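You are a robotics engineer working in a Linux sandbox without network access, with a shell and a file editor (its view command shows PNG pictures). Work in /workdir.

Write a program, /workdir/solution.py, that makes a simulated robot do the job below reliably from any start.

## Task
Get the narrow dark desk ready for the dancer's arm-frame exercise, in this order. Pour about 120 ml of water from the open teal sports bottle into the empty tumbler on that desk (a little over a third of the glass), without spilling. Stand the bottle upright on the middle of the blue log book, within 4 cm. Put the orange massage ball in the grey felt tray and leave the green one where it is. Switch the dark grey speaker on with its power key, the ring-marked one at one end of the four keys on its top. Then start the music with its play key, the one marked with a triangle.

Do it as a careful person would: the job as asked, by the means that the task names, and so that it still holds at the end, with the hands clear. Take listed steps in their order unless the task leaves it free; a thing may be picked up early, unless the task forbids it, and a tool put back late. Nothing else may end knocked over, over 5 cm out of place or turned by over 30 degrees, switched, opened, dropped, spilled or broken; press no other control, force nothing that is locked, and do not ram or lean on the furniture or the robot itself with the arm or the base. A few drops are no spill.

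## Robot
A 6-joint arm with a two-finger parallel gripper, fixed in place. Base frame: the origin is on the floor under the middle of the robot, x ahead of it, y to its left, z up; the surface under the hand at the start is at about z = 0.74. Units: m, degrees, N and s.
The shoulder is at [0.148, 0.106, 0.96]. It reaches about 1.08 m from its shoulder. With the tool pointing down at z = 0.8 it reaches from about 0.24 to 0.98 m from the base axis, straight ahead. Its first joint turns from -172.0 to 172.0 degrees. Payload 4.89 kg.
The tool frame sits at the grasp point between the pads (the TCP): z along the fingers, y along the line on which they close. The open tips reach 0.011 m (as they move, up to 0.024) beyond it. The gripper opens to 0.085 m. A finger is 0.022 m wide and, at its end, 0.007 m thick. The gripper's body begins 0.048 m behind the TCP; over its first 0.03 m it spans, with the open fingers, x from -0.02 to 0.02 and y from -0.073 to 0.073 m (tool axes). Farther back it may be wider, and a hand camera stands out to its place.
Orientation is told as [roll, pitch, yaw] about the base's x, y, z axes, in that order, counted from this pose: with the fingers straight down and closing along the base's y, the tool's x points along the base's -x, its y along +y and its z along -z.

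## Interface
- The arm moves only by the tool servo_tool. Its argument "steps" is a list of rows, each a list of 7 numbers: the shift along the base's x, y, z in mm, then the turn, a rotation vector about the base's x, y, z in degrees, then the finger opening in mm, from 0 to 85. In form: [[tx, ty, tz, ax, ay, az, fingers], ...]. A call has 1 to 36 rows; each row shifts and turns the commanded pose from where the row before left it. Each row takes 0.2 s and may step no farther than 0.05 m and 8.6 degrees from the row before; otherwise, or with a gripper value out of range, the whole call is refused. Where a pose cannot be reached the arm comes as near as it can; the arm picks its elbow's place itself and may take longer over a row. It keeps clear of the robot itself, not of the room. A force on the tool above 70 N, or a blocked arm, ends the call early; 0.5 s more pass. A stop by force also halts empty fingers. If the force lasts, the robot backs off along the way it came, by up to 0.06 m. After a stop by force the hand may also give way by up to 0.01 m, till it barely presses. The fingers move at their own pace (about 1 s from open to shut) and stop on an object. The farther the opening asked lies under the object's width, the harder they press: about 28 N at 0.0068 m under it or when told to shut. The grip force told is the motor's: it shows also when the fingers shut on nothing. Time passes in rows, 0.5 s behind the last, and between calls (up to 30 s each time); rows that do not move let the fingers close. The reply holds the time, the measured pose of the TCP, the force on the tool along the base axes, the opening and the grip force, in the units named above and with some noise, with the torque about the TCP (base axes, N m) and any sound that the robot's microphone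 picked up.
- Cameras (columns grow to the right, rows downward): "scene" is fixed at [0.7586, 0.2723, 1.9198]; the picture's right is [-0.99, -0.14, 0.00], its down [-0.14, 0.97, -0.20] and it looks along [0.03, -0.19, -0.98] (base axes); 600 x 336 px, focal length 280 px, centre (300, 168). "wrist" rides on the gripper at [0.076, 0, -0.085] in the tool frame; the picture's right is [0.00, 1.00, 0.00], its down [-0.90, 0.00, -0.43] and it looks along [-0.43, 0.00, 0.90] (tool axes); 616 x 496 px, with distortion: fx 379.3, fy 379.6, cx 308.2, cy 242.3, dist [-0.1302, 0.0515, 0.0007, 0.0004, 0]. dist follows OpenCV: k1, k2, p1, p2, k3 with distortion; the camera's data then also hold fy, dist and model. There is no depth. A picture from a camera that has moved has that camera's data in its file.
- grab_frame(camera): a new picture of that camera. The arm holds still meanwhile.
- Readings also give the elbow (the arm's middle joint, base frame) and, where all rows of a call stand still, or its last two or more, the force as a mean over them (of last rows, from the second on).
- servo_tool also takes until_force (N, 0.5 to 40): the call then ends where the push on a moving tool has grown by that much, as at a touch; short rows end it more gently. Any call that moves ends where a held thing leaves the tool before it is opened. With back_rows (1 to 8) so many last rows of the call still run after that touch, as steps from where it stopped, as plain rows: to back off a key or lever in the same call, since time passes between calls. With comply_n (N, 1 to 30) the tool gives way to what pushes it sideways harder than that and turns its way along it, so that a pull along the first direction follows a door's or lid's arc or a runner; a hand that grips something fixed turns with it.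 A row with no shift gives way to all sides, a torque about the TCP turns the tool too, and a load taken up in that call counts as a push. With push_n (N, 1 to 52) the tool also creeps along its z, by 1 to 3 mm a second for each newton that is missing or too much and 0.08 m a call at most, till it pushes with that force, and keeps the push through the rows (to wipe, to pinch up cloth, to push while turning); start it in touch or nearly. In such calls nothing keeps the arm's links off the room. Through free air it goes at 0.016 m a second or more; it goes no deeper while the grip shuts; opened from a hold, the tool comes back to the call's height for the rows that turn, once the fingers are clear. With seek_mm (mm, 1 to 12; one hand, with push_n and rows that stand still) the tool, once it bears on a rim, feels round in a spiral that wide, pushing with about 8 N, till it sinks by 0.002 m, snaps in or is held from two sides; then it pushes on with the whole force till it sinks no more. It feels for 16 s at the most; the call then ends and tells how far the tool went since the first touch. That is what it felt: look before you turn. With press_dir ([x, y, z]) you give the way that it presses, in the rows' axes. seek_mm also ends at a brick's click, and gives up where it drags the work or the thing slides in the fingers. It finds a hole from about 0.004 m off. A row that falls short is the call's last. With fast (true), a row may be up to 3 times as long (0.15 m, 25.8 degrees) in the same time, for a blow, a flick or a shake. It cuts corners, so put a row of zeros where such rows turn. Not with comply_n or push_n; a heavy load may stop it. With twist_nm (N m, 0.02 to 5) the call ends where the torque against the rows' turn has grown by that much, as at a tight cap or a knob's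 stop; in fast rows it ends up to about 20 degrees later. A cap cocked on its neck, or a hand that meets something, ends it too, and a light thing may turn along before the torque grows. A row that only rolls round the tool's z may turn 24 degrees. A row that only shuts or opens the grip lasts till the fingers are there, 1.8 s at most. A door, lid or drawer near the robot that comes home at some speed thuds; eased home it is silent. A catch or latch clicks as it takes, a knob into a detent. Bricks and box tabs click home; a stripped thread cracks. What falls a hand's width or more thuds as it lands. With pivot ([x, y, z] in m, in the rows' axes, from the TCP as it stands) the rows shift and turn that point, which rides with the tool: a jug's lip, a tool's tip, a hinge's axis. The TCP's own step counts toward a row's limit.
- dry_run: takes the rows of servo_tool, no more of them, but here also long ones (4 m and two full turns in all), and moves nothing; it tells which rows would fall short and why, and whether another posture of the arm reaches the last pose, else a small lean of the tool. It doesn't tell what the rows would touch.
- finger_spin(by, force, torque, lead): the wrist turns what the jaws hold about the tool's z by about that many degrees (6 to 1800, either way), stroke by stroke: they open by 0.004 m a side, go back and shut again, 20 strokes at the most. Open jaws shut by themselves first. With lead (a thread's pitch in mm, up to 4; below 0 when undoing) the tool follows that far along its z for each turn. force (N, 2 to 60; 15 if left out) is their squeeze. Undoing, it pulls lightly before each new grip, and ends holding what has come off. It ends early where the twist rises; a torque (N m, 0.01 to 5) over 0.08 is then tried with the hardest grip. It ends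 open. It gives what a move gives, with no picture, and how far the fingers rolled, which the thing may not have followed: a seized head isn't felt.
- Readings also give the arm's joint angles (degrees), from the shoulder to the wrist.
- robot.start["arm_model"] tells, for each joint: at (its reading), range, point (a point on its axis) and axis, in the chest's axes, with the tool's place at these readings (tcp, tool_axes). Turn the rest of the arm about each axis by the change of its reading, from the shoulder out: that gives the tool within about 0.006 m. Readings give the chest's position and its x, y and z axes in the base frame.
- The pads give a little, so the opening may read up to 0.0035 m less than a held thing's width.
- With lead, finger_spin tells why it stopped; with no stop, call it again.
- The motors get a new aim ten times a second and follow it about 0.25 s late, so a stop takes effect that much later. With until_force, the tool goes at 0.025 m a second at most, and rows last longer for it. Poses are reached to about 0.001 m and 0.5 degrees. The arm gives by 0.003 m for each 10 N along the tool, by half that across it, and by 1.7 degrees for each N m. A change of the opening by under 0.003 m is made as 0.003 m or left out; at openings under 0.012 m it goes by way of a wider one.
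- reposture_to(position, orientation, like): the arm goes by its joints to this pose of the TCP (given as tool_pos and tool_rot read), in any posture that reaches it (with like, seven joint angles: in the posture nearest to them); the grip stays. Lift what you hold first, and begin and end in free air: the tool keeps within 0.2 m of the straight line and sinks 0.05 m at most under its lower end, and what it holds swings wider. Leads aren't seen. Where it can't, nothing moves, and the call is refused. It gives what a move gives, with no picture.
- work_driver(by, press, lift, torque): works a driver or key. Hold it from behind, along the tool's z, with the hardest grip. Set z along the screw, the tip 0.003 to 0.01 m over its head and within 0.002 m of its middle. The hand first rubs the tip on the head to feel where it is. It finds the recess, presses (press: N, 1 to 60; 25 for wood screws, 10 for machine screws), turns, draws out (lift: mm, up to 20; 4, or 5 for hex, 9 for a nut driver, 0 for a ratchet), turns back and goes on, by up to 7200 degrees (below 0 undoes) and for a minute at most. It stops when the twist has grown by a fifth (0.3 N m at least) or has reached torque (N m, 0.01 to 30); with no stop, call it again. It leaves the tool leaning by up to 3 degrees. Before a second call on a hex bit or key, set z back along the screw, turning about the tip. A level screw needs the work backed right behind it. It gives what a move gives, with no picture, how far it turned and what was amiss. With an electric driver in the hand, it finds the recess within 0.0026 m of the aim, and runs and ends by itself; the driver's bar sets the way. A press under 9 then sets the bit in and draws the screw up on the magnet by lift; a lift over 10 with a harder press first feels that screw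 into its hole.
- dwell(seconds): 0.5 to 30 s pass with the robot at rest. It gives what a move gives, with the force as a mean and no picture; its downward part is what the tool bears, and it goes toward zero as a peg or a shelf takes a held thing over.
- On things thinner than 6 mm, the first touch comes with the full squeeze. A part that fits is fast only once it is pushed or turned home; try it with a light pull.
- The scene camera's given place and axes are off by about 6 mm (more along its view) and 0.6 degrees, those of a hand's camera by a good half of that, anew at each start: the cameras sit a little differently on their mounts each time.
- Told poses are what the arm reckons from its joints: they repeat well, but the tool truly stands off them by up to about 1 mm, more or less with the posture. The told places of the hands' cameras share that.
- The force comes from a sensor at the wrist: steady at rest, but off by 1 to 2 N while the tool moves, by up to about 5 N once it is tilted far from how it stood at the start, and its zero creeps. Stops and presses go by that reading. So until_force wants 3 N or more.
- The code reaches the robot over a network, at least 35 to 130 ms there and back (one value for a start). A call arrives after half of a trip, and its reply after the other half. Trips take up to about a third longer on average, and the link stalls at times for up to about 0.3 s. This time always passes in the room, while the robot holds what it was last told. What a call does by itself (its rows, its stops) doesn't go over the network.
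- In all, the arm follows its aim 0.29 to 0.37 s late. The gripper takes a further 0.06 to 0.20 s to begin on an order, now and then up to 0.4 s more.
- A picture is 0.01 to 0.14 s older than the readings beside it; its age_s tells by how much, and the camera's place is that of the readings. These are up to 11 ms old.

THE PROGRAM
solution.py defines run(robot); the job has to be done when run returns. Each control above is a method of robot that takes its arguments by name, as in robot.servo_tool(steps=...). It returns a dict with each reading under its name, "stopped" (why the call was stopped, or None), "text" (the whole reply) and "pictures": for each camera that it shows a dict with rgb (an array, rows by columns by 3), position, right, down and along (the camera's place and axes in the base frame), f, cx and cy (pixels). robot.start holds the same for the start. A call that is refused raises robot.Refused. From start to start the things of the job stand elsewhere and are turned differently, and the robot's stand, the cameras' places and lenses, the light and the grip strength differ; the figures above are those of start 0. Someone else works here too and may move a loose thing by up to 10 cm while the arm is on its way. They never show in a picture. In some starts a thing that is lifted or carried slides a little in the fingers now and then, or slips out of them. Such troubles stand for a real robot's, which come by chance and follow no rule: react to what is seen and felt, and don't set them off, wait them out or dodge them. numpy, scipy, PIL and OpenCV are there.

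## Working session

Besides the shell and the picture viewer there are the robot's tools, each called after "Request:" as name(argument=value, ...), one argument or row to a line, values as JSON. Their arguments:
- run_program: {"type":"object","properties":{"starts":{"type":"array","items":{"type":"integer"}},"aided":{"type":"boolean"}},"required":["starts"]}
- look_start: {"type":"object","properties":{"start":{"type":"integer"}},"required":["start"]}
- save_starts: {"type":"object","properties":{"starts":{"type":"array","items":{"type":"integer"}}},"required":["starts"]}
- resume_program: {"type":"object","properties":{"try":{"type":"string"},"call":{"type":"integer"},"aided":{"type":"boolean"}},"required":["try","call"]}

Start 0 reads:
time: 0.0
tool_pos: [0.5052, -0.1978, 1.1019]
tool_rot: [-0.1, 0.0, 0.0]
ft_force: [0.0, 0.0, 0.0]
moment: [0.0, 0.0, 0.0]
opening: 0.0853
grasp_force: 0.1
joint angles: [-39.9, -2.9, 0.0, 98.9, 96.0, 90.0, -39.9]
elbow: [0.048, 0.019, 1.3842]
chest position: [0.0001, -0.0001, 0.9599]
chest axes: [[1.0, -0.0004, 0.0], [0.0004, 1.0, 0.0], [0.0, 0.0, 1.0]]
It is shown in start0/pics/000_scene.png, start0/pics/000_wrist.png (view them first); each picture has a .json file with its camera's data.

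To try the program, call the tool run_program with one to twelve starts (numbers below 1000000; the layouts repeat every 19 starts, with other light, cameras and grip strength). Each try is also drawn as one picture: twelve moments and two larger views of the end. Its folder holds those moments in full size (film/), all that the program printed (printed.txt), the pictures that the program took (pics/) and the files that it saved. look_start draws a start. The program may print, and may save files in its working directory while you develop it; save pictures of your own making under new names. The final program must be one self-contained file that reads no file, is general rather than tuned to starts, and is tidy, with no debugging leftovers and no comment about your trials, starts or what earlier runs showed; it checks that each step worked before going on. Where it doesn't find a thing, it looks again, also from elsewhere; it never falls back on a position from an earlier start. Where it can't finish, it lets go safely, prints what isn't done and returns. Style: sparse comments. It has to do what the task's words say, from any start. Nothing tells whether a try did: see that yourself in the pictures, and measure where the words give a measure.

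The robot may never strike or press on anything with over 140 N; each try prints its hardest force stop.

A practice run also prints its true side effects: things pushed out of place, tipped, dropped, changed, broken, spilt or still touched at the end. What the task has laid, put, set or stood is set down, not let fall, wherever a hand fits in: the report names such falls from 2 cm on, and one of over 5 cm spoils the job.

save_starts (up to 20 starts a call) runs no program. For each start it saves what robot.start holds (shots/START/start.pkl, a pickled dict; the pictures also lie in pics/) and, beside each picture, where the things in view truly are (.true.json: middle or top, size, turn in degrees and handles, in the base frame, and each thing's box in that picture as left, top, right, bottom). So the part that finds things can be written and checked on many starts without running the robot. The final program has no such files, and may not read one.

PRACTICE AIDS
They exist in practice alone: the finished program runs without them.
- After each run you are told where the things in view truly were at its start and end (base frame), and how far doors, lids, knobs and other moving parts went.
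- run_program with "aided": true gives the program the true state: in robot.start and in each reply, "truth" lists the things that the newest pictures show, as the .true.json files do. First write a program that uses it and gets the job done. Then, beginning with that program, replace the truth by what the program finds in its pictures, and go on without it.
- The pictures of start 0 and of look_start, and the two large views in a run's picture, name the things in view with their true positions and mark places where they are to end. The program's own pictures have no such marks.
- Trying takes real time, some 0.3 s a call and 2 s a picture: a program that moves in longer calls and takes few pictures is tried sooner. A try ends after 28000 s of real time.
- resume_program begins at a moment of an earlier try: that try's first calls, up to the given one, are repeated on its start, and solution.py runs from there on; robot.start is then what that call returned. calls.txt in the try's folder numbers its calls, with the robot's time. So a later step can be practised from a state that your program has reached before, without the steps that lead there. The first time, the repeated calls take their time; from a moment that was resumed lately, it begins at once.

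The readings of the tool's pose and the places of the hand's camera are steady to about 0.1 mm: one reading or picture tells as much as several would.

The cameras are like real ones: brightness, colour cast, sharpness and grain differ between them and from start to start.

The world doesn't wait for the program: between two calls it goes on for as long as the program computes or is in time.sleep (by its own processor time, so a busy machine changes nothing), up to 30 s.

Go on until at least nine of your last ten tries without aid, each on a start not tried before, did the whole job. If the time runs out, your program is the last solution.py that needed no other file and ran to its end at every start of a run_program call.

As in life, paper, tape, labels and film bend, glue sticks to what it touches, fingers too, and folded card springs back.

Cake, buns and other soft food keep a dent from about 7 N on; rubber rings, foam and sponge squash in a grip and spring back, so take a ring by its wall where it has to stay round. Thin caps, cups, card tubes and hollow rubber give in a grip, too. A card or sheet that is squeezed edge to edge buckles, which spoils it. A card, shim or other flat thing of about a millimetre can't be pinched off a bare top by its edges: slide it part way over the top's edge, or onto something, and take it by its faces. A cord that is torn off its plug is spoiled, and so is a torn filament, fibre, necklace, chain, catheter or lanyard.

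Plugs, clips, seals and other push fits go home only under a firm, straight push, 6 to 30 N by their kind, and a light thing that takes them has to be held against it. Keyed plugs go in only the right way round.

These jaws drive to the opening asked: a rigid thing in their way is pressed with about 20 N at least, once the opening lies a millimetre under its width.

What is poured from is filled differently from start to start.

```bash
cd /workdir; ls -laR . | head -50; cat start0/pics/*.json; nproc; python3 -V; pip list 2>/dev/null | head -50
```

```text
.:
total 16
drwxr-xr-x  4 agent agent 4096 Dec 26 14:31 .
drwxr-xr-x 22 root  root  4096 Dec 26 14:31 ..
drwxr-xr-x  2 agent agent 4096 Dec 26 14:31 pics
drwxr-xr-x  3 agent agent 4096 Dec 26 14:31 start0

./pics:
total 8
drwxr-xr-x 2 agent agent 4096 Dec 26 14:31 .
drwxr-xr-x 4 agent agent 4096 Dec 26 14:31 ..

./start0:
total 12
drwxr-xr-x 3 agent agent 4096 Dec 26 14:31 .
drwxr-xr-x 4 agent agent 4096 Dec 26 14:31 ..
drwxr-xr-x 2 agent agent 4096 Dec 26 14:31 pics

./start0/pics:
total 756
drwxr-xr-x 2 agent agent   4096 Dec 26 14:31 .
drwxr-xr-x 3 agent agent   4096 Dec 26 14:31 ..
-rw-r--r-- 1 agent agent    194 Jan  1  1970 000_scene.json
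-rw-r--r-- 1 agent agent 313397 Jan  1  1970 000_scene.png
-rw-r--r-- 1 agent agent    274 Jan  1  1970 000_wrist.json
-rw-r--r-- 1 agent agent 438906 Jan  1  1970 000_wrist.png
{"position": [0.7586, 0.2723, 1.9198], "right": [-0.99, -0.141, 0.0], "down": [-0.1383, 0.9708, -0.196], "along": [0.0276, -0.194, -0.9806], "f": 280.1, "cx": 300.0, "cy": 168.0, "age_s": 0.081}{"position": [0.4291, -0.1962, 1.1859], "right": [0.0004, 1.0, 0.0005], "down": [0.9021, -0.0006, 0.4314], "along": [0.4314, 0.0002, -0.9021], "f": 379.3, "cx": 308.2, "cy": 242.3, "fy": 379.6, "dist": [-0.1302, 0.0515, 0.0007, 0.0004, 0], "model": "radial", "age_s": 0.037}2
Python 3.13.15
```

View /workdir/start0/pics/000_scene.png

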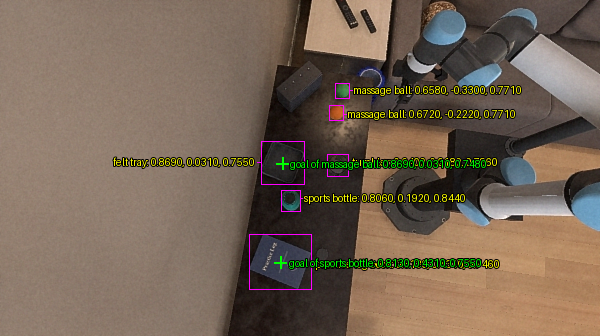

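View /workdir/start0/pics/000_wrist.png

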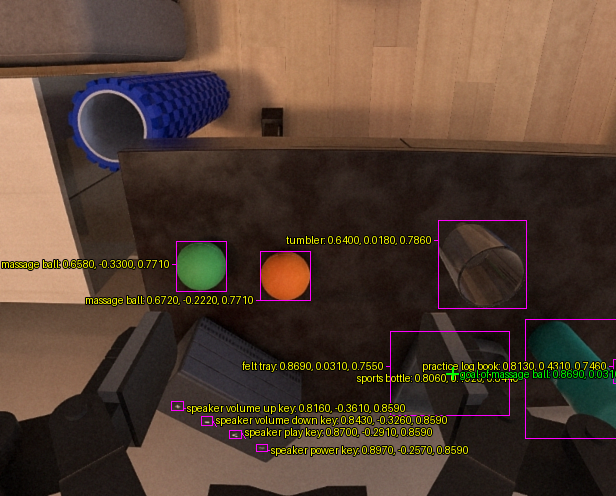

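Request:
save_starts(
  starts=[0,1,2,3,4,5,6,7,8,9,10,11,12,13,14,15,16,17,18],
)

```text
shots/0: start.pkl, pics/000_scene.true.json, pics/000_wrist.true.json
shots/1: start.pkl, pics/000_scene.true.json, pics/000_wrist.true.json
shots/2: start.pkl, pics/000_scene.true.json, pics/000_wrist.true.json
shots/3: start.pkl, pics/000_scene.true.json, pics/000_wrist.true.json
shots/4: start.pkl, pics/000_scene.true.json, pics/000_wrist.true.json
shots/5: start.pkl, pics/000_scene.true.json, pics/000_wrist.true.json
shots/6: start.pkl, pics/000_scene.true.json, pics/000_wrist.true.json
shots/7: start.pkl, pics/000_scene.true.json, pics/000_wrist.true.json
shots/8: start.pkl, pics/000_scene.true.json, pics/000_wrist.true.json
shots/9: start.pkl, pics/000_scene.true.json, pics/000_wrist.true.json
shots/10: start.pkl, pics/000_scene.true.json, pics/000_wrist.true.json
shots/11: start.pkl, pics/000_scene.true.json, pics/000_wrist.true.json
shots/12: start.pkl, pics/000_scene.true.json, pics/000_wrist.true.json
shots/13: start.pkl, pics/000_scene.true.json, pics/000_wrist.true.json
shots/14: start.pkl, pics/000_scene.true.json, pics/000_wrist.true.json
shots/15: start.pkl, pics/000_scene.true.json, pics/000_wrist.true.json
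shots/16: start.pkl, pics/000_scene.true.json, pics/000_wrist.true.json
shots/17: start.pkl, pics/000_scene.true.json, pics/000_wrist.true.json
shots/18: start.pkl, pics/000_scene.true.json, pics/000_wrist.true.json
```

```bash
cd /workdir; ls -R shots/0; cat shots/0/pics/*.true.json; python3 -c "
import pickle,pprint
d=pickle.load(open('shots/0/start.pkl','rb'))
for k,v in d.items():
    if k=='pictures':
        for c,p in v.items(): print(c,{a:(b if a!='rgb' else b.shape) for a,b in p.items()})
    else: print(k); pprint.pprint(v)
"; python3 -c "import cv2,scipy,numpy,PIL;print(cv2.__version__,scipy.__version__,numpy.__version__,PIL.__version__)"; python3 -c "import matplotlib"; python3 -c "import mujoco"; free -g
```

```text
shots/0:
pics
start.pkl

shots/0/pics:
000_scene.json
000_scene.png
000_scene.true.json
000_wrist.json
000_wrist.png
000_wrist.true.json
{"time_s": 0.0, "things": [{"name": "sports bottle", "centre": [0.806, 0.192, 0.844], "size": [0.07, 0.07, 0.208], "yaw": -4.0, "tilt": 0, "foot_top_z": [0.74, 0.948], "box": [281, 190, 300, 211]}, {"name": "tumbler", "centre": [0.64, 0.018, 0.786], "size": [0.08, 0.078, 0.092], "yaw": 28.0, "tilt": 0, "foot_top_z": [0.74, 0.832], "box": [327, 154, 348, 176]}, {"name": "practice log book", "centre": [0.813, 0.431, 0.746], "size": [0.21, 0.148, 0.012], "yaw": 168.0, "tilt": 0, "foot_top_z": [0.74, 0.752], "box": [249, 234, 311, 289]}, {"name": "massage ball", "centre": [0.672, -0.222, 0.771], "size": [0.063, 0.063, 0.063], "yaw": 119.0, "tilt": 0, "foot_top_z": [0.74, 0.803], "box": [329, 105, 343, 120]}, {"name": "felt tray", "centre": [0.869, 0.031, 0.755], "size": [0.15, 0.15, 0.03], "yaw": 77.0, "tilt": 0, "foot_top_z": [0.74, 0.77], "box": [261, 141, 304, 184]}, {"name": "speaker power key", "centre": [0.897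, -0.257, 0.859], "handles": [[0.897, -0.257, 0.861]], "moves": "slides", "axis": [0.0, 0.0, -1.0], "now": -0.0, "shut_open": [0.0, 0.002]}, {"name": "speaker play key", "centre": [0.87, -0.291, 0.859], "handles": [[0.87, -0.291, 0.861]], "moves": "slides", "axis": [0.0, 0.0, -1.0], "now": -0.0, "shut_open": [0.0, 0.002]}, {"name": "massage ball", "centre": [0.658, -0.33, 0.771], "size": [0.063, 0.063, 0.063], "yaw": 180.0, "tilt": 0, "foot_top_z": [0.74, 0.803], "box": [335, 83, 349, 98]}, {"name": "speaker volume up key", "centre": [0.816, -0.361, 0.859], "handles": [[0.816, -0.361, 0.861]], "moves": "slides", "axis": [0.0, 0.0, -1.0], "now": -0.0, "shut_open": [0.0, 0.002]}, {"name": "speaker volume down key", "centre": [0.843, -0.326, 0.859], "handles": [[0.843, -0.326, 0.861]], "moves": "slides", "axis": [0.0, 0.0, -1.0], "now": -0.0, "shut_open": [0.0, 0.002]}]}{"time_s": 0.0, "things": [{"name": "sports bottle", "centre": [0.806, 0.192, 0.844], "size": [0.07, 0.07, 0.208], "yaw": -4.0, "tilt": 0, "foot_top_z": [0.74, 0.948], "box": [525, 319, 624, 438]}, {"name": "tumbler", "centre": [0.64, 0.018, 0.786], "size": [0.08, 0.078, 0.092], "yaw": 28.0, "tilt": 0, "foot_top_z": [0.74, 0.832], "box": [438, 220, 526, 308]}, {"name": "practice log book", "centre": [0.813, 0.431, 0.746], "size": [0.21, 0.148, 0.012], "yaw": 168.0, "tilt": 0, "foot_top_z": [0.74, 0.752], "box": [613, 359, 624, 383]}, {"name": "massage ball", "centre": [0.672, -0.222, 0.771], "size": [0.063, 0.063, 0.063], "yaw": 119.0, "tilt": 0, "foot_top_z": [0.74, 0.803], "box": [260, 251, 310, 300]}, {"name": "felt tray", "centre": [0.869, 0.031, 0.755], "size": [0.15, 0.15, 0.03], "yaw": 77.0, "tilt": 0, "foot_top_z": [0.74, 0.77], "box": [390, 331, 509, 415]}, {"name": "speaker power key", "centre": [0.897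, -0.257, 0.859], "handles": [[0.897, -0.257, 0.861]], "moves": "slides", "axis": [0.0, 0.0, -1.0], "now": -0.0, "shut_open": [0.0, 0.002], "box": [256, 444, 267, 451]}, {"name": "speaker play key", "centre": [0.87, -0.291, 0.859], "handles": [[0.87, -0.291, 0.861]], "moves": "slides", "axis": [0.0, 0.0, -1.0], "now": -0.0, "shut_open": [0.0, 0.002], "box": [229, 430, 241, 438]}, {"name": "massage ball", "centre": [0.658, -0.33, 0.771], "size": [0.063, 0.063, 0.063], "yaw": 180.0, "tilt": 0, "foot_top_z": [0.74, 0.803], "box": [176, 241, 226, 291]}, {"name": "speaker volume up key", "centre": [0.816, -0.361, 0.859], "handles": [[0.816, -0.361, 0.861]], "moves": "slides", "axis": [0.0, 0.0, -1.0], "now": -0.0, "shut_open": [0.0, 0.002], "box": [171, 401, 183, 410]}, {"name": "speaker volume down key", "centre": [0.843, -0.326, 0.859], "handles": [[0.843, -0.326, 0.861]], "moves": "slides", "axis": [0.0, 0.0, -1.0], "now": -0.0, "shut_open": [0.0, 0.002], "box": [201, 416, 212, 425]}]}stopped
None
text
('time: 0.0\n'
 'tool_pos: [0.5052, -0.1978, 1.1019]\n'
 'tool_rot: [-0.1, 0.0, 0.0]\n'
 'ft_force: [0.0, 0.0, 0.0]\n'
 'moment: [0.0, 0.0, 0.0]\n'
 'opening: 0.0853\n'
 'grasp_force: 0.1\n'
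 'joint angles: [-39.9, -2.9, 0.0, 98.9, 96.0, 90.0, -39.9]\n'
 'elbow: [0.048, 0.019, 1.3842]\n'
 'chest position: [0.0001, -0.0001, 0.9599]\n'
 'chest axes: [[1.0, -0.0004, 0.0], [0.0004, 1.0, 0.0], [0.0, 0.0, 1.0]]')
time
0.0
tool_pos
[0.5052, -0.1978, 1.1019]
tool_rot
[-0.1, 0.0, 0.0]
ft_force
[0.0, 0.0, 0.0]
moment
[0.0, 0.0, 0.0]
opening
0.0853
grasp_force
0.1
joint angles
[-39.9, -2.9, 0.0, 98.9, 96.0, 90.0, -39.9]
elbow
[0.048, 0.019, 1.3842]
chest position
[0.0001, -0.0001, 0.9599]
chest axes
[[1.0, -0.0004, 0.0], [0.0004, 1.0, 0.0], [0.0, 0.0, 1.0]]
scene {'position': array([0.7586, 0.2723, 1.9198]), 'right': array([-0.99 , -0.141,  0.   ]), 'down': array([-0.1383,  0.9708, -0.196 ]), 'along': array([ 0.0276, -0.194 , -0.9806]), 'f': 280.1, 'cx': 300.0, 'cy': 168.0, 'age_s': 0.081, 'rgb': (336, 600, 3)}
wrist {'position': array([ 0.4291, -0.1962,  1.1859]), 'right': array([4.e-04, 1.e+00, 5.e-04]), 'down': array([ 9.021e-01, -6.000e-04,  4.314e-01]), 'along': array([ 4.314e-01,  2.000e-04, -9.021e-01]), 'f': 379.3, 'cx': 308.2, 'cy': 242.3, 'fy': 379.6, 'dist': array([-0.1302,  0.0515,  0.0007,  0.0004,  0.    ]), 'model': 'radial', 'age_s': 0.037, 'rgb': (496, 616, 3)}
arm_model
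{'at': [-39.88, -2.91, 0.0, 98.85, 95.99, 90.04, -39.87],
 'axis': [[0.0, 0.0, 1.0],
          [0.6411, 0.7674, 0.0],
          [0.0, 0.0, 0.0],
          [0.6411, 0.7674, 0.0],
          [-0.6411, -0.7674, 0.0],
          [-0.7674, 0.6411, -0.0007],
          [0.0001, -0.001, -1.0]],
 'point': [[0.06, 0.0, 0.0],
           [0.1485, 0.1059, 0.0],
           [0.1485, 0.1059, 0.0],
           [0.0479, 0.0192, 0.4245],
           [0.3472, -0.2308, 0.3838],
           [0.4286, -0.1333, 0.3838],
           [0.5053, -0.1975, 0.2839]],
 'range': [[-170.0, 170.0],
           [-95.0, 112.0],
           [0.0, 0.0],
           [2.0, 164.0],
           [-66.0, 273.0],
           [-170.0, 170.0],
           [-175.0, 175.0]],
 'slides': [False, False, False, False, False, False, False],
 'tcp': [0.5054, -0.1977, 0.1419],
 'tool_axes': [[-1.0, 0.0002, -0.0001],
               [0.0002, 1.0, -0.001],
               [0.0001, -0.001, -1.0]]}
4.12.0 1.16.1 2.3.5 12.3.0
               total        used        free      shared  buff/cache   available
Mem:               3           0           3           0           0           3
Swap:              0           0           0Traceback (most recent call last):
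  File "<string>", line 1, in <module>
    import matplotlib
ModuleNotFoundError: No module named 'matplotlib'
```

```bash
cd /workdir; mkdir -p dev view; cat > dev/common.py <<'E'
import pickle, json, numpy as np, cv2
def load(s): return pickle.load(open(f'/workdir/shots/{s}/start.pkl','rb'))
def truth(s):
    out={}
    for c in ('scene','wrist'):
        for t in json.load(open(f'/workdir/shots/{s}/pics/000_{c}.true.json'))['things']:
            out.setdefault((t['name'],tuple(t['centre'])),t)
    return list(out.values())
def save(name,rgb): cv2.imwrite('/workdir/view/'+name,cv2.cvtColor(rgb,cv2.COLOR_RGB2BGR))
def sheet(ims,n):
    ims=list(ims)
    while len(ims)%n: ims.append(np.zeros_like(ims[0]))
    return np.vstack([np.hstack(ims[i:i+n]) for i in range(0,len(ims),n)])
E
cd dev; python3 -c "
from common import *
for s in range(19):
    d=load(s); print('--',s,d['tool_pos'],d['tool_rot'],d['joint angles'],d['chest position'],d['pictures']['scene']['position'],d['pictures']['scene']['f'],d['pictures']['scene']['rgb'].shape, d['pictures']['wrist']['rgb'].shape)
    for t in truth(s):
        if 'volume' in t['name']: continue
        print('   ',t['name'],t['centre'],t.get('size',''),t.get('yaw',''),t.get('foot_top_z',''))
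ims=[]
for s in range(19):
    im=load(s)['pictures']['scene']['rgb'].copy(); cv2.putText(im,str(s),(5,20),0,0.7,(255,255,0),2); ims.append(im)
save('sc0.png',sheet(ims[:9],3)); save('sc1.png',sheet(ims[9:],3))
"
```

```text
-- 0 [0.5052, -0.1978, 1.1019] [-0.1, 0.0, 0.0] [-39.9, -2.9, 0.0, 98.9, 96.0, 90.0, -39.9] [0.0001, -0.0001, 0.9599] [0.7586 0.2723 1.9198] 280.1 (336, 600, 3) (496, 616, 3)
    sports bottle [0.806, 0.192, 0.844] [0.07, 0.07, 0.208] -4.0 [0.74, 0.948]
    tumbler [0.64, 0.018, 0.786] [0.08, 0.078, 0.092] 28.0 [0.74, 0.832]
    practice log book [0.813, 0.431, 0.746] [0.21, 0.148, 0.012] 168.0 [0.74, 0.752]
    massage ball [0.672, -0.222, 0.771] [0.063, 0.063, 0.063] 119.0 [0.74, 0.803]
    felt tray [0.869, 0.031, 0.755] [0.15, 0.15, 0.03] 77.0 [0.74, 0.77]
    speaker power key [0.897, -0.257, 0.859]   
    speaker play key [0.87, -0.291, 0.859]   
    massage ball [0.658, -0.33, 0.771] [0.063, 0.063, 0.063] 180.0 [0.74, 0.803]
-- 1 [0.5537, -0.0863, 1.1076] [0.0, 0.0, 0.0] [-25.4, -1.0, 0.0, 96.1, 95.1, 90.0, -25.4] [-0.0, 0.0, 0.96] [0.7748 0.351  1.8457] 295.7 (336, 600, 3) (496, 616, 3)
    sports bottle [0.674, 0.434, 0.844] [0.07, 0.07, 0.208] -148.0 [0.74, 0.948]
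    tumbler [0.573, 0.065, 0.786] [0.08, 0.078, 0.092] 146.0 [0.74, 0.832]
    practice log book [0.827, 0.201, 0.746] [0.21, 0.148, 0.012] -36.0 [0.74, 0.752]
    massage ball [0.597, -0.121, 0.771] [0.063, 0.063, 0.063] 117.0 [0.74, 0.803]
    felt tray [0.81, -0.086, 0.755] [0.15, 0.15, 0.03] -174.0 [0.74, 0.77]
    massage ball [0.57, -0.308, 0.771] [0.063, 0.063, 0.063] 180.0 [0.74, 0.803]
-- 2 [0.512, 0.1493, 1.1231] [0.0, 0.0, 0.0] [2.0, -4.7, 0.0, 97.4, 92.7, 90.0, 1.9] [0.0, -0.0, 0.96] [ 0.5359 -0.1283  2.0025] 314.5 (336, 600, 3) (496, 616, 3)
    sports bottle [0.454, 0.264, 0.844] [0.07, 0.07, 0.208] 117.0 [0.74, 0.948]
    tumbler [0.449, -0.024, 0.786] [0.08, 0.078, 0.092] 5.0 [0.74, 0.832]
    practice log book [0.726, 0.325, 0.746] [0.21, 0.148, 0.012] -73.0 [0.74, 0.752]
    massage ball [0.521, -0.44, 0.771] [0.063, 0.063, 0.063] 127.0 [0.74, 0.803]
    felt tray [0.725, -0.048, 0.755] [0.15, 0.15, 0.03] 106.0 [0.74, 0.77]
    sports bottle cap [0.55, 0.33, 0.748] [0.048, 0.048, 0.016] 180.0 [0.74, 0.756]
-- 3 [0.5487, -0.2777, 1.1571] [0.0, 0.0, 0.0] [-43.4, 7.3, 0.0, 80.1, 87.5, 90.0, -43.4] [0.0, 0.0001, 0.96] [0.6709 0.2293 1.9326] 307.7 (336, 600, 3) (496, 616, 3)
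    sports bottle [0.518, 0.149, 0.844] [0.07, 0.07, 0.208] 161.0 [0.74, 0.948]
    tumbler [0.67, -0.055, 0.786] [0.08, 0.078, 0.092] -13.0 [0.74, 0.832]
    practice log book [0.845, 0.334, 0.746] [0.21, 0.148, 0.012] 90.0 [0.74, 0.752]
    massage ball [0.529, -0.148, 0.771] [0.063, 0.063, 0.063] 121.0 [0.74, 0.803]
    felt tray [0.836, -0.06, 0.755] [0.15, 0.15, 0.03] 132.0 [0.74, 0.77]
    speaker power key [0.847, -0.306, 0.859]   
    speaker play key [0.82, -0.341, 0.859]   
    massage ball [0.57, -0.315, 0.771] [0.063, 0.063, 0.063] 180.0 [0.74, 0.803]
    portable speaker [0.796, -0.351, 0.799] [0.19, 0.085, 0.119] -128.0 [0.74, 0.859]
-- 4 [0.4124, -0.2547, 1.1012] [0.0, 0.0, -0.1] [-53.8, -10.4, 0.0, 105.5, 95.1, 90.0, -53.8] [0.0, -0.0, 0.9598] [0.5515 0.2706 1.9006] 343.5 (336, 600, 3) (496, 616, 3)
    sports bottle [0.546, 0.167, 0.844] [0.07, 0.07, 0.208] 86.0 [0.74, 0.948]
    tumbler [0.557, -0.044, 0.786] [0.08, 0.078, 0.092] 160.0 [0.74, 0.832]
    practice log book [0.856, 0.273, 0.746] [0.21, 0.148, 0.012] -87.0 [0.74, 0.752]
    massage ball [0.55, -0.288, 0.771] [0.063, 0.063, 0.063] -10.0 [0.74, 0.803]
    felt tray [0.826, -0.034, 0.755] [0.15, 0.15, 0.03] -118.0 [0.74, 0.77]
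    speaker power key [0.847, -0.306, 0.859]   
    speaker play key [0.82, -0.341, 0.859]   
    massage ball [0.491, -0.38, 0.771] [0.063, 0.063, 0.063] 180.0 [0.74, 0.803]
-- 5 [0.3631, 0.3196, 1.1469] [0.0, 0.0, 0.0] [28.8, -9.8, 0.0, 98.3, 88.5, 90.0, 28.8] [-0.0002, 0.0001, 0.9601] [0.6583 0.1842 1.9489] 302.6 (336, 600, 3) (496, 616, 3)
    sports bottle [0.505, 0.303, 0.844] [0.07, 0.07, 0.208] 122.0 [0.74, 0.948]
    tumbler [0.541, 0.155, 0.786] [0.08, 0.078, 0.092] 175.0 [0.74, 0.832]
    practice log book [0.821, 0.342, 0.746] [0.21, 0.148, 0.012] 166.0 [0.74, 0.752]
    massage ball [0.636, -0.087, 0.771] [0.063, 0.063, 0.063] -14.0 [0.74, 0.803]
    felt tray [0.69, 0.118, 0.755] [0.15, 0.15, 0.03] -107.0 [0.74, 0.77]
-- 6 [0.3329, -0.2805, 1.1477] [0.0, 0.0, 0.0] [-65.8, -17.0, 0.0, 103.6, 86.7, 90.0, -65.8] [0.0001, -0.0, 0.9601] [0.6121 0.0621 1.9918] 324.8 (336, 600, 3) (496, 616, 3)
    sports bottle [0.581, 0.239, 0.844] [0.07, 0.07, 0.208] -60.0 [0.74, 0.948]
    tumbler [0.72, 0.262, 0.786] [0.08, 0.078, 0.092] 106.0 [0.74, 0.832]
    practice log book [0.823, 0.466, 0.746] [0.21, 0.148, 0.012] -141.0 [0.74, 0.752]
    massage ball [0.535, -0.09, 0.771] [0.063, 0.063, 0.063] -79.0 [0.74, 0.803]
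    felt tray [0.765, 0.075, 0.755] [0.15, 0.15, 0.03] -156.0 [0.74, 0.77]
    speaker power key [0.847, -0.207, 0.859]   
    speaker play key [0.82, -0.241, 0.859]   
-- 7 [0.4177, 0.3965, 1.1627] [0.0, 0.0, -0.1] [33.4, 3.4, 0.0, 83.6, 87.1, 90.0, 33.5] [-0.0, 0.0001, 0.96] [0.6313 0.2724 2.2042] 404.0 (336, 600, 3) (496, 616, 3)
    sports bottle [0.726, 0.384, 0.844] [0.07, 0.07, 0.208] -26.0 [0.74, 0.948]
    tumbler [0.69, -0.034, 0.786] [0.08, 0.078, 0.092] 159.0 [0.74, 0.832]
    practice log book [0.796, 0.201, 0.746] [0.21, 0.148, 0.012] -163.0 [0.74, 0.752]
    massage ball [0.541, -0.024, 0.771] [0.063, 0.063, 0.063] -136.0 [0.74, 0.803]
    felt tray [0.842, -0.008, 0.755] [0.15, 0.15, 0.03] -173.0 [0.74, 0.77]
    sports bottle cap [0.6, 0.38, 0.748] [0.048, 0.048, 0.016] 180.0 [0.74, 0.756]
-- 8 [0.5222, -0.2033, 1.1336] [0.0, 0.1, 0.1] [-39.1, -0.6, 0.0, 92.0, 91.3, 90.0, -39.2] [0.0001, 0.0, 0.9602] [0.4364 0.1472 1.9784] 275.1 (336, 600, 3) (496, 616, 3)
    sports bottle [0.498, 0.285, 0.844] [0.07, 0.07, 0.208] -99.0 [0.74, 0.948]
    tumbler [0.739, 0.198, 0.786] [0.08, 0.078, 0.092] 35.0 [0.74, 0.832]
    practice log book [0.76, 0.407, 0.746] [0.21, 0.148, 0.012] 27.0 [0.74, 0.752]
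    massage ball [0.461, 0.107, 0.771] [0.063, 0.063, 0.063] -107.0 [0.74, 0.803]
    felt tray [0.763, -0.017, 0.755] [0.15, 0.15, 0.03] 84.0 [0.74, 0.77]
    speaker power key [0.797, -0.256, 0.859]   
    speaker play key [0.77, -0.291, 0.859]   
    massage ball [0.52, -0.209, 0.771] [0.063, 0.063, 0.063] 180.0 [0.74, 0.803]
    portable speaker [0.746, -0.301, 0.799] [0.19, 0.085, 0.119] -128.0 [0.74, 0.859]
-- 9 [0.4786, 0.3357, 1.1566] [0.0, 0.0, 0.0] [24.3, 3.8, 0.0, 84.1, 87.9, 90.0, 24.3] [-0.0, 0.0, 0.9599] [0.5641 0.0395 1.9004] 374.8 (336, 600, 3) (496, 616, 3)
    sports bottle [0.688, 0.186, 0.844] [0.07, 0.07, 0.208] -35.0 [0.74, 0.948]
    tumbler [0.611, -0.012, 0.786] [0.08, 0.078, 0.092] 73.0 [0.74, 0.832]
    practice log book [0.884, 0.17, 0.746] [0.21, 0.148, 0.012] 180.0 [0.74, 0.752]
    massage ball [0.548, -0.389, 0.771] [0.063, 0.063, 0.063] 54.0 [0.74, 0.803]
    felt tray [0.855, -0.044, 0.755] [0.15, 0.15, 0.03] -114.0 [0.74, 0.77]
    sports bottle cap [0.65, 0.33, 0.748] [0.048, 0.048, 0.016] 180.0 [0.74, 0.756]
-- 10 [0.6262, -0.1381, 1.1336] [0.0, 0.0, 0.0] [-27.0, 10.2, 0.0, 80.2, 90.4, 90.0, -27.0] [-0.0, -0.0001, 0.96] [0.5106 0.339  1.9766] 332.4 (336, 600, 3) (496, 616, 3)
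    sports bottle [0.503, 0.157, 0.844] [0.07, 0.07, 0.208] 83.0 [0.74, 0.948]
    tumbler [0.656, 0.105, 0.786] [0.08, 0.078, 0.092] -95.0 [0.74, 0.832]
    practice log book [0.765, 0.495, 0.746] [0.21, 0.148, 0.012] 124.0 [0.74, 0.752]
    massage ball [0.56, -0.12, 0.771] [0.063, 0.063, 0.063] -2.0 [0.74, 0.803]
    felt tray [0.836, 0.045, 0.755] [0.15, 0.15, 0.03] 74.0 [0.74, 0.77]
    speaker power key [0.847, -0.257, 0.859]   
    speaker play key [0.82, -0.291, 0.859]   
    massage ball [0.57, -0.237, 0.771] [0.063, 0.063, 0.063] 180.0 [0.74, 0.803]
    portable speaker [0.796, -0.301, 0.799] [0.19, 0.085, 0.119] -128.0 [0.74, 0.859]
-- 11 [0.4014, 0.2784, 1.0891] [0.0, 0.0, -0.1] [21.5, -9.4, 0.0, 106.4, 97.0, 90.0, 21.6] [0.0001, -0.0002, 0.96] [0.4238 0.1877 1.8862] 421.0 (336, 600, 3) (496, 616, 3)
    sports bottle [0.57, 0.311, 0.844] [0.07, 0.07, 0.208] 99.0 [0.74, 0.948]
    tumbler [0.571, 0.126, 0.786] [0.08, 0.078, 0.092] -111.0 [0.74, 0.832]
    practice log book [0.833, 0.324, 0.746] [0.21, 0.148, 0.012] 94.0 [0.74, 0.752]
    massage ball [0.631, -0.004, 0.771] [0.063, 0.063, 0.063] 89.0 [0.74, 0.803]
    felt tray [0.774, 0.033, 0.755] [0.15, 0.15, 0.03] 90.0 [0.74, 0.77]
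    sports bottle cap [0.6, 0.43, 0.748] [0.048, 0.048, 0.016] 180.0 [0.74, 0.756]
-- 12 [0.5636, 0.046, 1.1714] [0.0, 0.0, 0.0] [-10.1, -0.5, 0.0, 86.3, 85.8, 90.0, -10.1] [-0.0002, 0.0, 0.9599] [0.4781 0.2348 2.244 ] 351.0 (336, 600, 3) (496, 616, 3)
    sports bottle [0.541, 0.469, 0.844] [0.07, 0.07, 0.208] -81.0 [0.74, 0.948]
    tumbler [0.625, 0.046, 0.786] [0.08, 0.078, 0.092] -3.0 [0.74, 0.832]
    practice log book [0.68, 0.404, 0.746] [0.21, 0.148, 0.012] 97.0 [0.74, 0.752]
    massage ball [0.555, -0.179, 0.771] [0.063, 0.063, 0.063] 53.0 [0.74, 0.803]
    felt tray [0.788, 0.058, 0.755] [0.15, 0.15, 0.03] 75.0 [0.74, 0.77]
    speaker power key [0.797, -0.256, 0.859]   
    speaker play key [0.77, -0.291, 0.859]   
-- 13 [0.554, 0.085, 1.0821] [0.0, -0.1, 0.0] [-5.7, -0.6, 0.0, 99.6, 99.1, 90.0, -5.8] [0.0001, 0.0002, 0.9601] [0.8592 0.3381 2.2173] 409.3 (336, 600, 3) (496, 616, 3)
    sports bottle [0.803, 0.11, 0.844] [0.07, 0.07, 0.208] 88.0 [0.74, 0.948]
    tumbler [0.605, 0.145, 0.786] [0.08, 0.078, 0.092] -118.0 [0.74, 0.832]
    practice log book [0.859, 0.326, 0.746] [0.21, 0.148, 0.012] -93.0 [0.74, 0.752]
    massage ball [0.671, -0.003, 0.771] [0.063, 0.063, 0.063] 154.0 [0.74, 0.803]
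    felt tray [0.869, -0.046, 0.755] [0.15, 0.15, 0.03] 49.0 [0.74, 0.77]
    speaker play key [0.87, -0.291, 0.859]   
    massage ball [0.62, -0.212, 0.771] [0.063, 0.063, 0.063] 180.0 [0.74, 0.803]
    desk drawer [0.676, 0.199, 0.673]   
-- 14 [0.3749, 0.3627, 1.0924] [0.0, 0.0, 0.0] [32.8, -3.7, 0.0, 101.0, 97.3, 90.0, 32.8] [-0.0001, 0.0003, 0.96] [0.6942 0.247  1.8725] 325.8 (336, 600, 3) (496, 616, 3)
    sports bottle [0.567, 0.292, 0.844] [0.07, 0.07, 0.208] 108.0 [0.74, 0.948]
    tumbler [0.59, 0.187, 0.786] [0.08, 0.078, 0.092] -172.0 [0.74, 0.832]
    practice log book [0.832, 0.238, 0.746] [0.21, 0.148, 0.012] 80.0 [0.74, 0.752]
    massage ball [0.578, 0.079, 0.771] [0.063, 0.063, 0.063] 14.0 [0.74, 0.803]
    felt tray [0.815, 0.003, 0.755] [0.15, 0.15, 0.03] -19.0 [0.74, 0.77]
    sports bottle cap [0.65, 0.38, 0.748] [0.048, 0.048, 0.016] 180.0 [0.74, 0.756]
-- 15 [0.5451, -0.2313, 1.1149] [-0.1, 0.1, 0.0] [-39.9, 4.0, 0.0, 89.9, 93.9, 90.1, -39.9] [0.0, -0.0, 0.9601] [0.5844 0.2324 2.2324] 415.4 (336, 600, 3) (496, 616, 3)
    sports bottle [0.535, 0.48, 0.844] [0.07, 0.07, 0.208] 180.0 [0.74, 0.948]
    tumbler [0.534, 0.075, 0.786] [0.08, 0.078, 0.092] -120.0 [0.74, 0.832]
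    practice log book [0.755, 0.274, 0.746] [0.21, 0.148, 0.012] -163.0 [0.74, 0.752]
    massage ball [0.651, -0.123, 0.771] [0.063, 0.063, 0.063] -88.0 [0.74, 0.803]
    felt tray [0.788, 0.05, 0.755] [0.15, 0.15, 0.03] -116.0 [0.74, 0.77]
    speaker power key [0.797, -0.257, 0.859]   
    speaker play key [0.77, -0.291, 0.859]   
    massage ball [0.52, -0.236, 0.771] [0.063, 0.063, 0.063] 180.0 [0.74, 0.803]
    portable speaker [0.746, -0.301, 0.799] [0.19, 0.085, 0.119] -128.0 [0.74, 0.859]
-- 16 [0.327, 0.3368, 1.156] [0.0, 0.0, 0.2] [33.4, -11.2, 0.0, 98.1, 86.9, 90.0, 33.2] [-0.0002, -0.0002, 0.96] [0.655  0.3751 1.8871] 261.5 (336, 600, 3) (496, 616, 3)
    sports bottle [0.682, 0.512, 0.844] [0.07, 0.07, 0.208] -98.0 [0.74, 0.948]
    tumbler [0.592, 0.094, 0.786] [0.08, 0.078, 0.092] -18.0 [0.74, 0.832]
    practice log book [0.852, 0.341, 0.746] [0.21, 0.148, 0.012] 104.0 [0.74, 0.752]
    massage ball [0.608, -0.143, 0.771] [0.063, 0.063, 0.063] -128.0 [0.74, 0.803]
    felt tray [0.824, 0.093, 0.755] [0.15, 0.15, 0.03] -68.0 [0.74, 0.77]
-- 17 [0.4976, 0.0564, 1.1503] [0.0, 0.0, -0.1] [-10.3, -9.7, 0.0, 97.7, 88.1, 90.0, -10.3] [0.0001, -0.0, 0.9601] [0.6904 0.0848 1.8729] 371.5 (336, 600, 3) (496, 616, 3)
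    sports bottle [0.539, 0.048, 0.844] [0.07, 0.07, 0.208] -1.0 [0.74, 0.948]
    tumbler [0.652, 0.088, 0.786] [0.08, 0.078, 0.092] 94.0 [0.74, 0.832]
    practice log book [0.831, 0.125, 0.746] [0.21, 0.148, 0.012] 171.0 [0.74, 0.752]
    massage ball [0.625, -0.163, 0.771] [0.063, 0.063, 0.063] -12.0 [0.74, 0.803]
    felt tray [0.783, -0.111, 0.755] [0.15, 0.15, 0.03] 90.0 [0.74, 0.77]
    speaker power key [0.847, -0.306, 0.859]   
    speaker play key [0.82, -0.341, 0.859]   
-- 18 [0.4344, -0.3221, 1.076] [-0.1, 0.0, 0.0] [-56.4, -1.5, 0.0, 101.4, 99.9, 90.0, -56.4] [-0.0001, 0.0002, 0.96] [0.6246 0.3225 1.9158] 300.2 (336, 600, 3) (496, 616, 3)
    sports bottle [0.748, 0.217, 0.844] [0.07, 0.07, 0.208] 86.0 [0.74, 0.948]
    tumbler [0.585, 0.203, 0.786] [0.08, 0.078, 0.092] -74.0 [0.74, 0.832]
    practice log book [0.804, 0.394, 0.746] [0.21, 0.148, 0.012] 91.0 [0.74, 0.752]
    massage ball [0.677, -0.298, 0.771] [0.063, 0.063, 0.063] 91.0 [0.74, 0.803]
    felt tray [0.672, -0.017, 0.755] [0.15, 0.15, 0.03] 151.0 [0.74, 0.77]
    massage ball [0.62, -0.199, 0.771] [0.063, 0.063, 0.063] 180.0 [0.74, 0.803]
```

View /workdir/view/sc0.png

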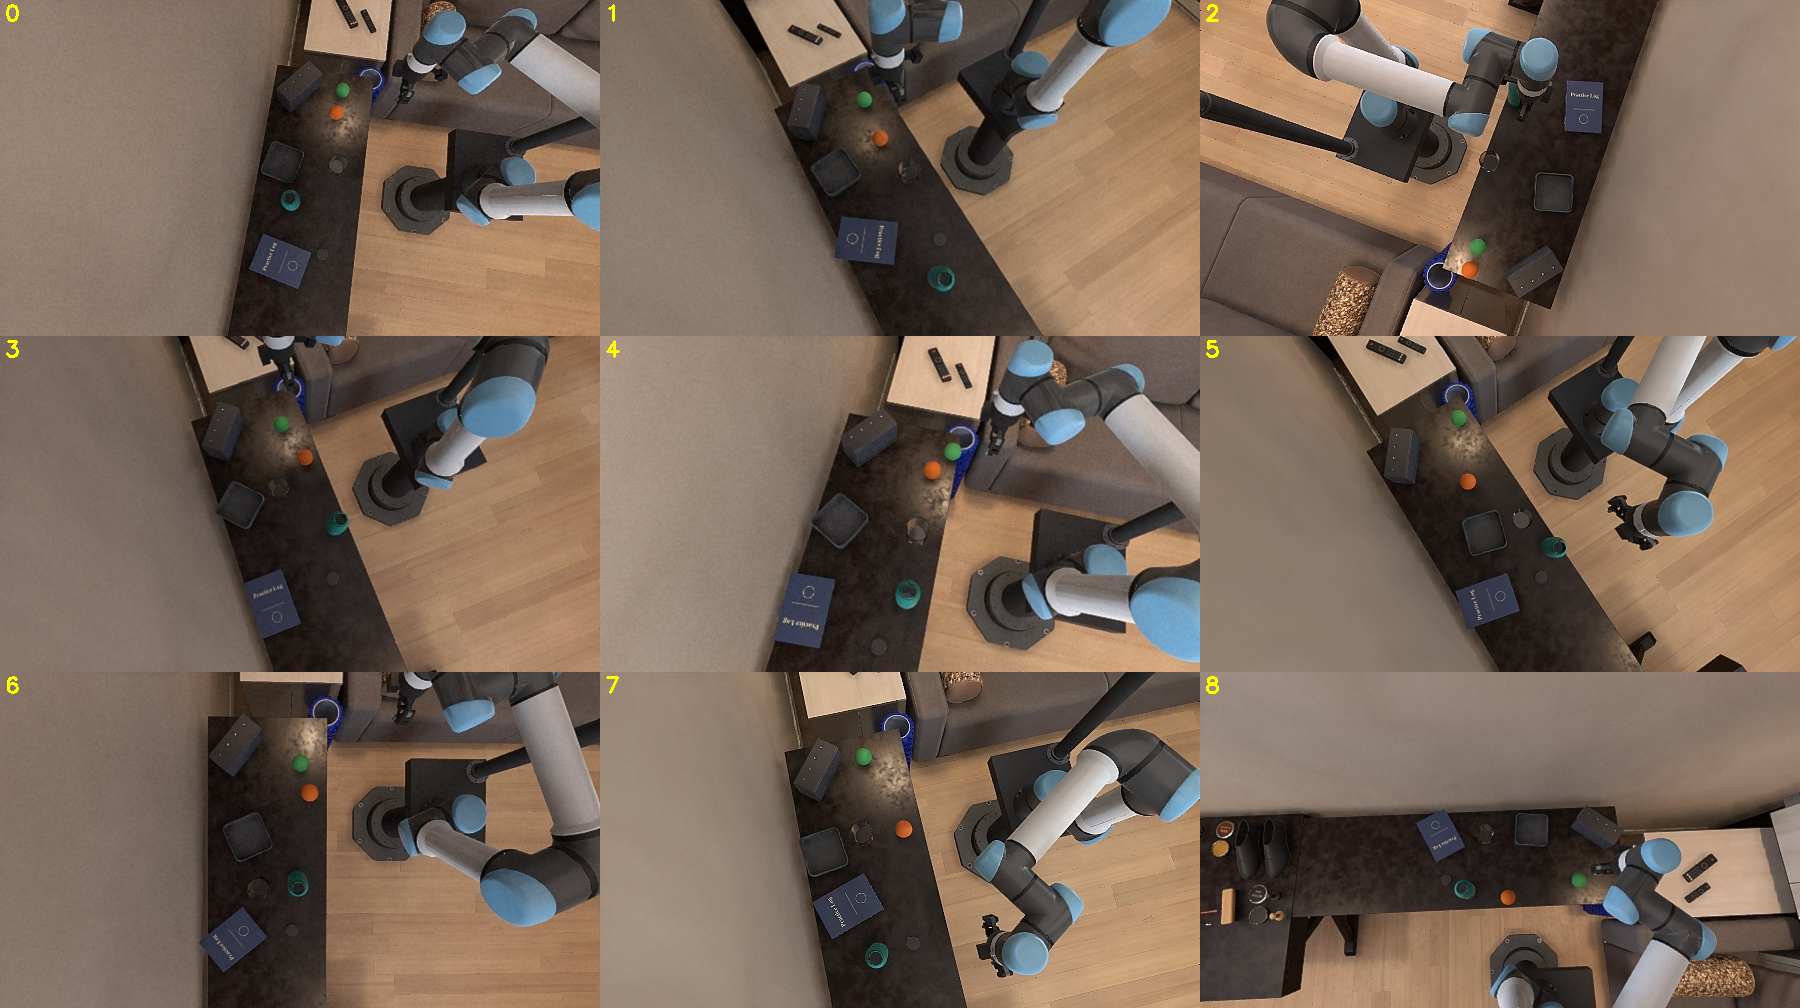

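View /workdir/view/sc1.png

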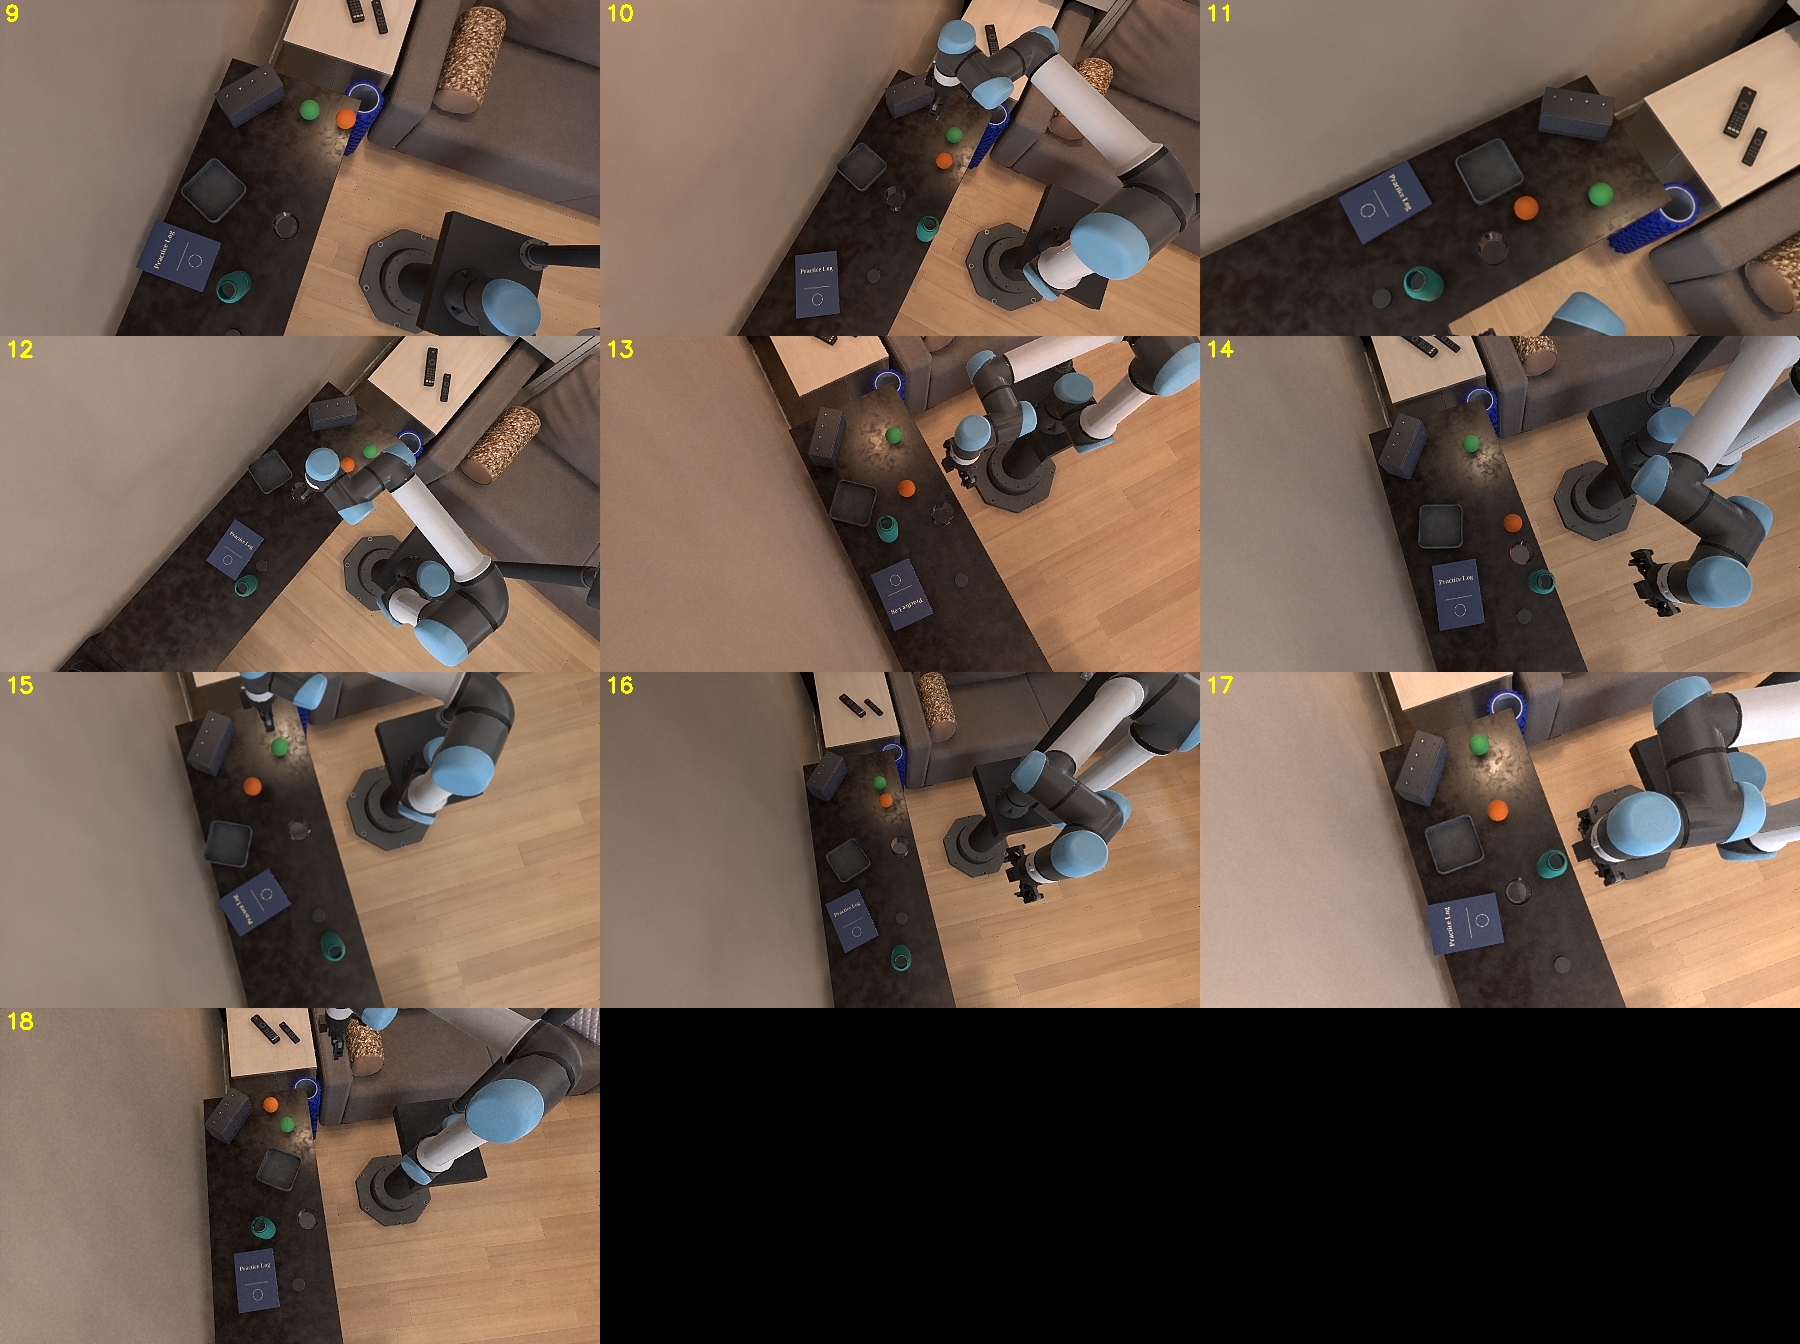

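```bash
cd /workdir/dev; python3 -c "
from common import *
ims=[]
for s in range(19):
    im=load(s)['pictures']['wrist']['rgb'].copy(); cv2.putText(im,str(s),(5,20),0,0.7,(255,255,0),2); ims.append(im)
    p=load(s)['pictures']['wrist']; print(s,p['f'],p['fy'],p['cx'],p['cy'],p['dist'],np.array(p['position'])-load(s)['tool_pos'],p['along'])
save('w0.png',sheet(ims[:9],3)); save('w1.png',sheet(ims[9:18],3))
"
```

```text
0 379.3 379.6 308.2 242.3 [-0.1302  0.0515  0.0007  0.0004  0.    ] [-0.0761  0.0016  0.084 ] [ 4.314e-01  2.000e-04 -9.021e-01]
1 379.3 379.6 308.2 242.3 [-0.1302  0.0515  0.0007  0.0004  0.    ] [-0.0773  0.0021  0.0855] [ 4.285e-01 -7.000e-04 -9.035e-01]
2 379.3 379.6 308.2 242.3 [-0.1302  0.0515  0.0007  0.0004  0.    ] [-0.0771 -0.002   0.0855] [ 4.298e-01  3.000e-04 -9.030e-01]
3 379.3 379.6 308.2 242.3 [-0.1302  0.0515  0.0007  0.0004  0.    ] [-0.0763 -0.0015  0.0854] [ 0.4302 -0.0017 -0.9028]
4 379.3 379.6 308.2 242.3 [-0.1302  0.0515  0.0007  0.0004  0.    ] [-0.0785 -0.0007  0.0854] [ 4.295e-01 -9.000e-04 -9.030e-01]
5 379.3 379.6 308.2 242.3 [-0.1302  0.0515  0.0007  0.0004  0.    ] [-0.0782 -0.0004  0.0856] [ 0.4292 -0.0012 -0.9032]
6 379.3 379.6 308.2 242.3 [-0.1302  0.0515  0.0007  0.0004  0.    ] [-0.0788 -0.0007  0.0848] [ 4.306e-01 -1.000e-04 -9.025e-01]
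7 379.3 379.6 308.2 242.3 [-0.1302  0.0515  0.0007  0.0004  0.    ] [-0.0758  0.0025  0.085 ] [ 4.309e-01 -8.000e-04 -9.024e-01]
8 379.3 379.6 308.2 242.3 [-0.1302  0.0515  0.0007  0.0004  0.    ] [-0.0785 -0.0016  0.0853] [ 4.289e-01  7.000e-04 -9.034e-01]
9 379.3 379.6 308.2 242.3 [-0.1302  0.0515  0.0007  0.0004  0.    ] [-0.0779  0.0016  0.0854] [ 0.4319 -0.0013 -0.9019]
10 379.3 379.6 308.2 242.3 [-0.1302  0.0515  0.0007  0.0004  0.    ] [-0.0778 -0.0013  0.0852] [ 0.4299 -0.001  -0.9029]
11 379.3 379.6 308.2 242.3 [-0.1302  0.0515  0.0007  0.0004  0.    ] [-0.0783 -0.0014  0.0853] [ 4.298e-01 -6.000e-04 -9.029e-01]
12 379.3 379.6 308.2 242.3 [-0.1302  0.0515  0.0007  0.0004  0.    ] [-0.0785  0.0002  0.0853] [ 4.283e-01 -6.000e-04 -9.036e-01]
13 379.3 379.6 308.2 242.3 [-0.1302  0.0515  0.0007  0.0004  0.    ] [-0.0771 -0.0023  0.0849] [ 0.4325  0.0015 -0.9016]
14 379.3 379.6 308.2 242.3 [-0.1302  0.0515  0.0007  0.0004  0.    ] [-0.0764 -0.0021  0.085 ] [ 4.314e-01 -1.000e-04 -9.022e-01]
15 379.3 379.6 308.2 242.3 [-0.1302  0.0515  0.0007  0.0004  0.    ] [-0.079   0.0004  0.0858] [ 0.4289 -0.0023 -0.9033]
16 379.3 379.6 308.2 242.3 [-0.1302  0.0515  0.0007  0.0004  0.    ] [-0.0747 -0.0007  0.0856] [ 0.4298  0.0015 -0.9029]
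17 379.3 379.6 308.2 242.3 [-0.1302  0.0515  0.0007  0.0004  0.    ] [-0.077  -0.0018  0.0854] [ 4.319e-01 -9.000e-04 -9.019e-01]
18 379.3 379.6 308.2 242.3 [-0.1302  0.0515  0.0007  0.0004  0.    ] [-0.0786 -0.0008  0.0852] [ 4.313e-01 -1.000e-04 -9.022e-01]
```

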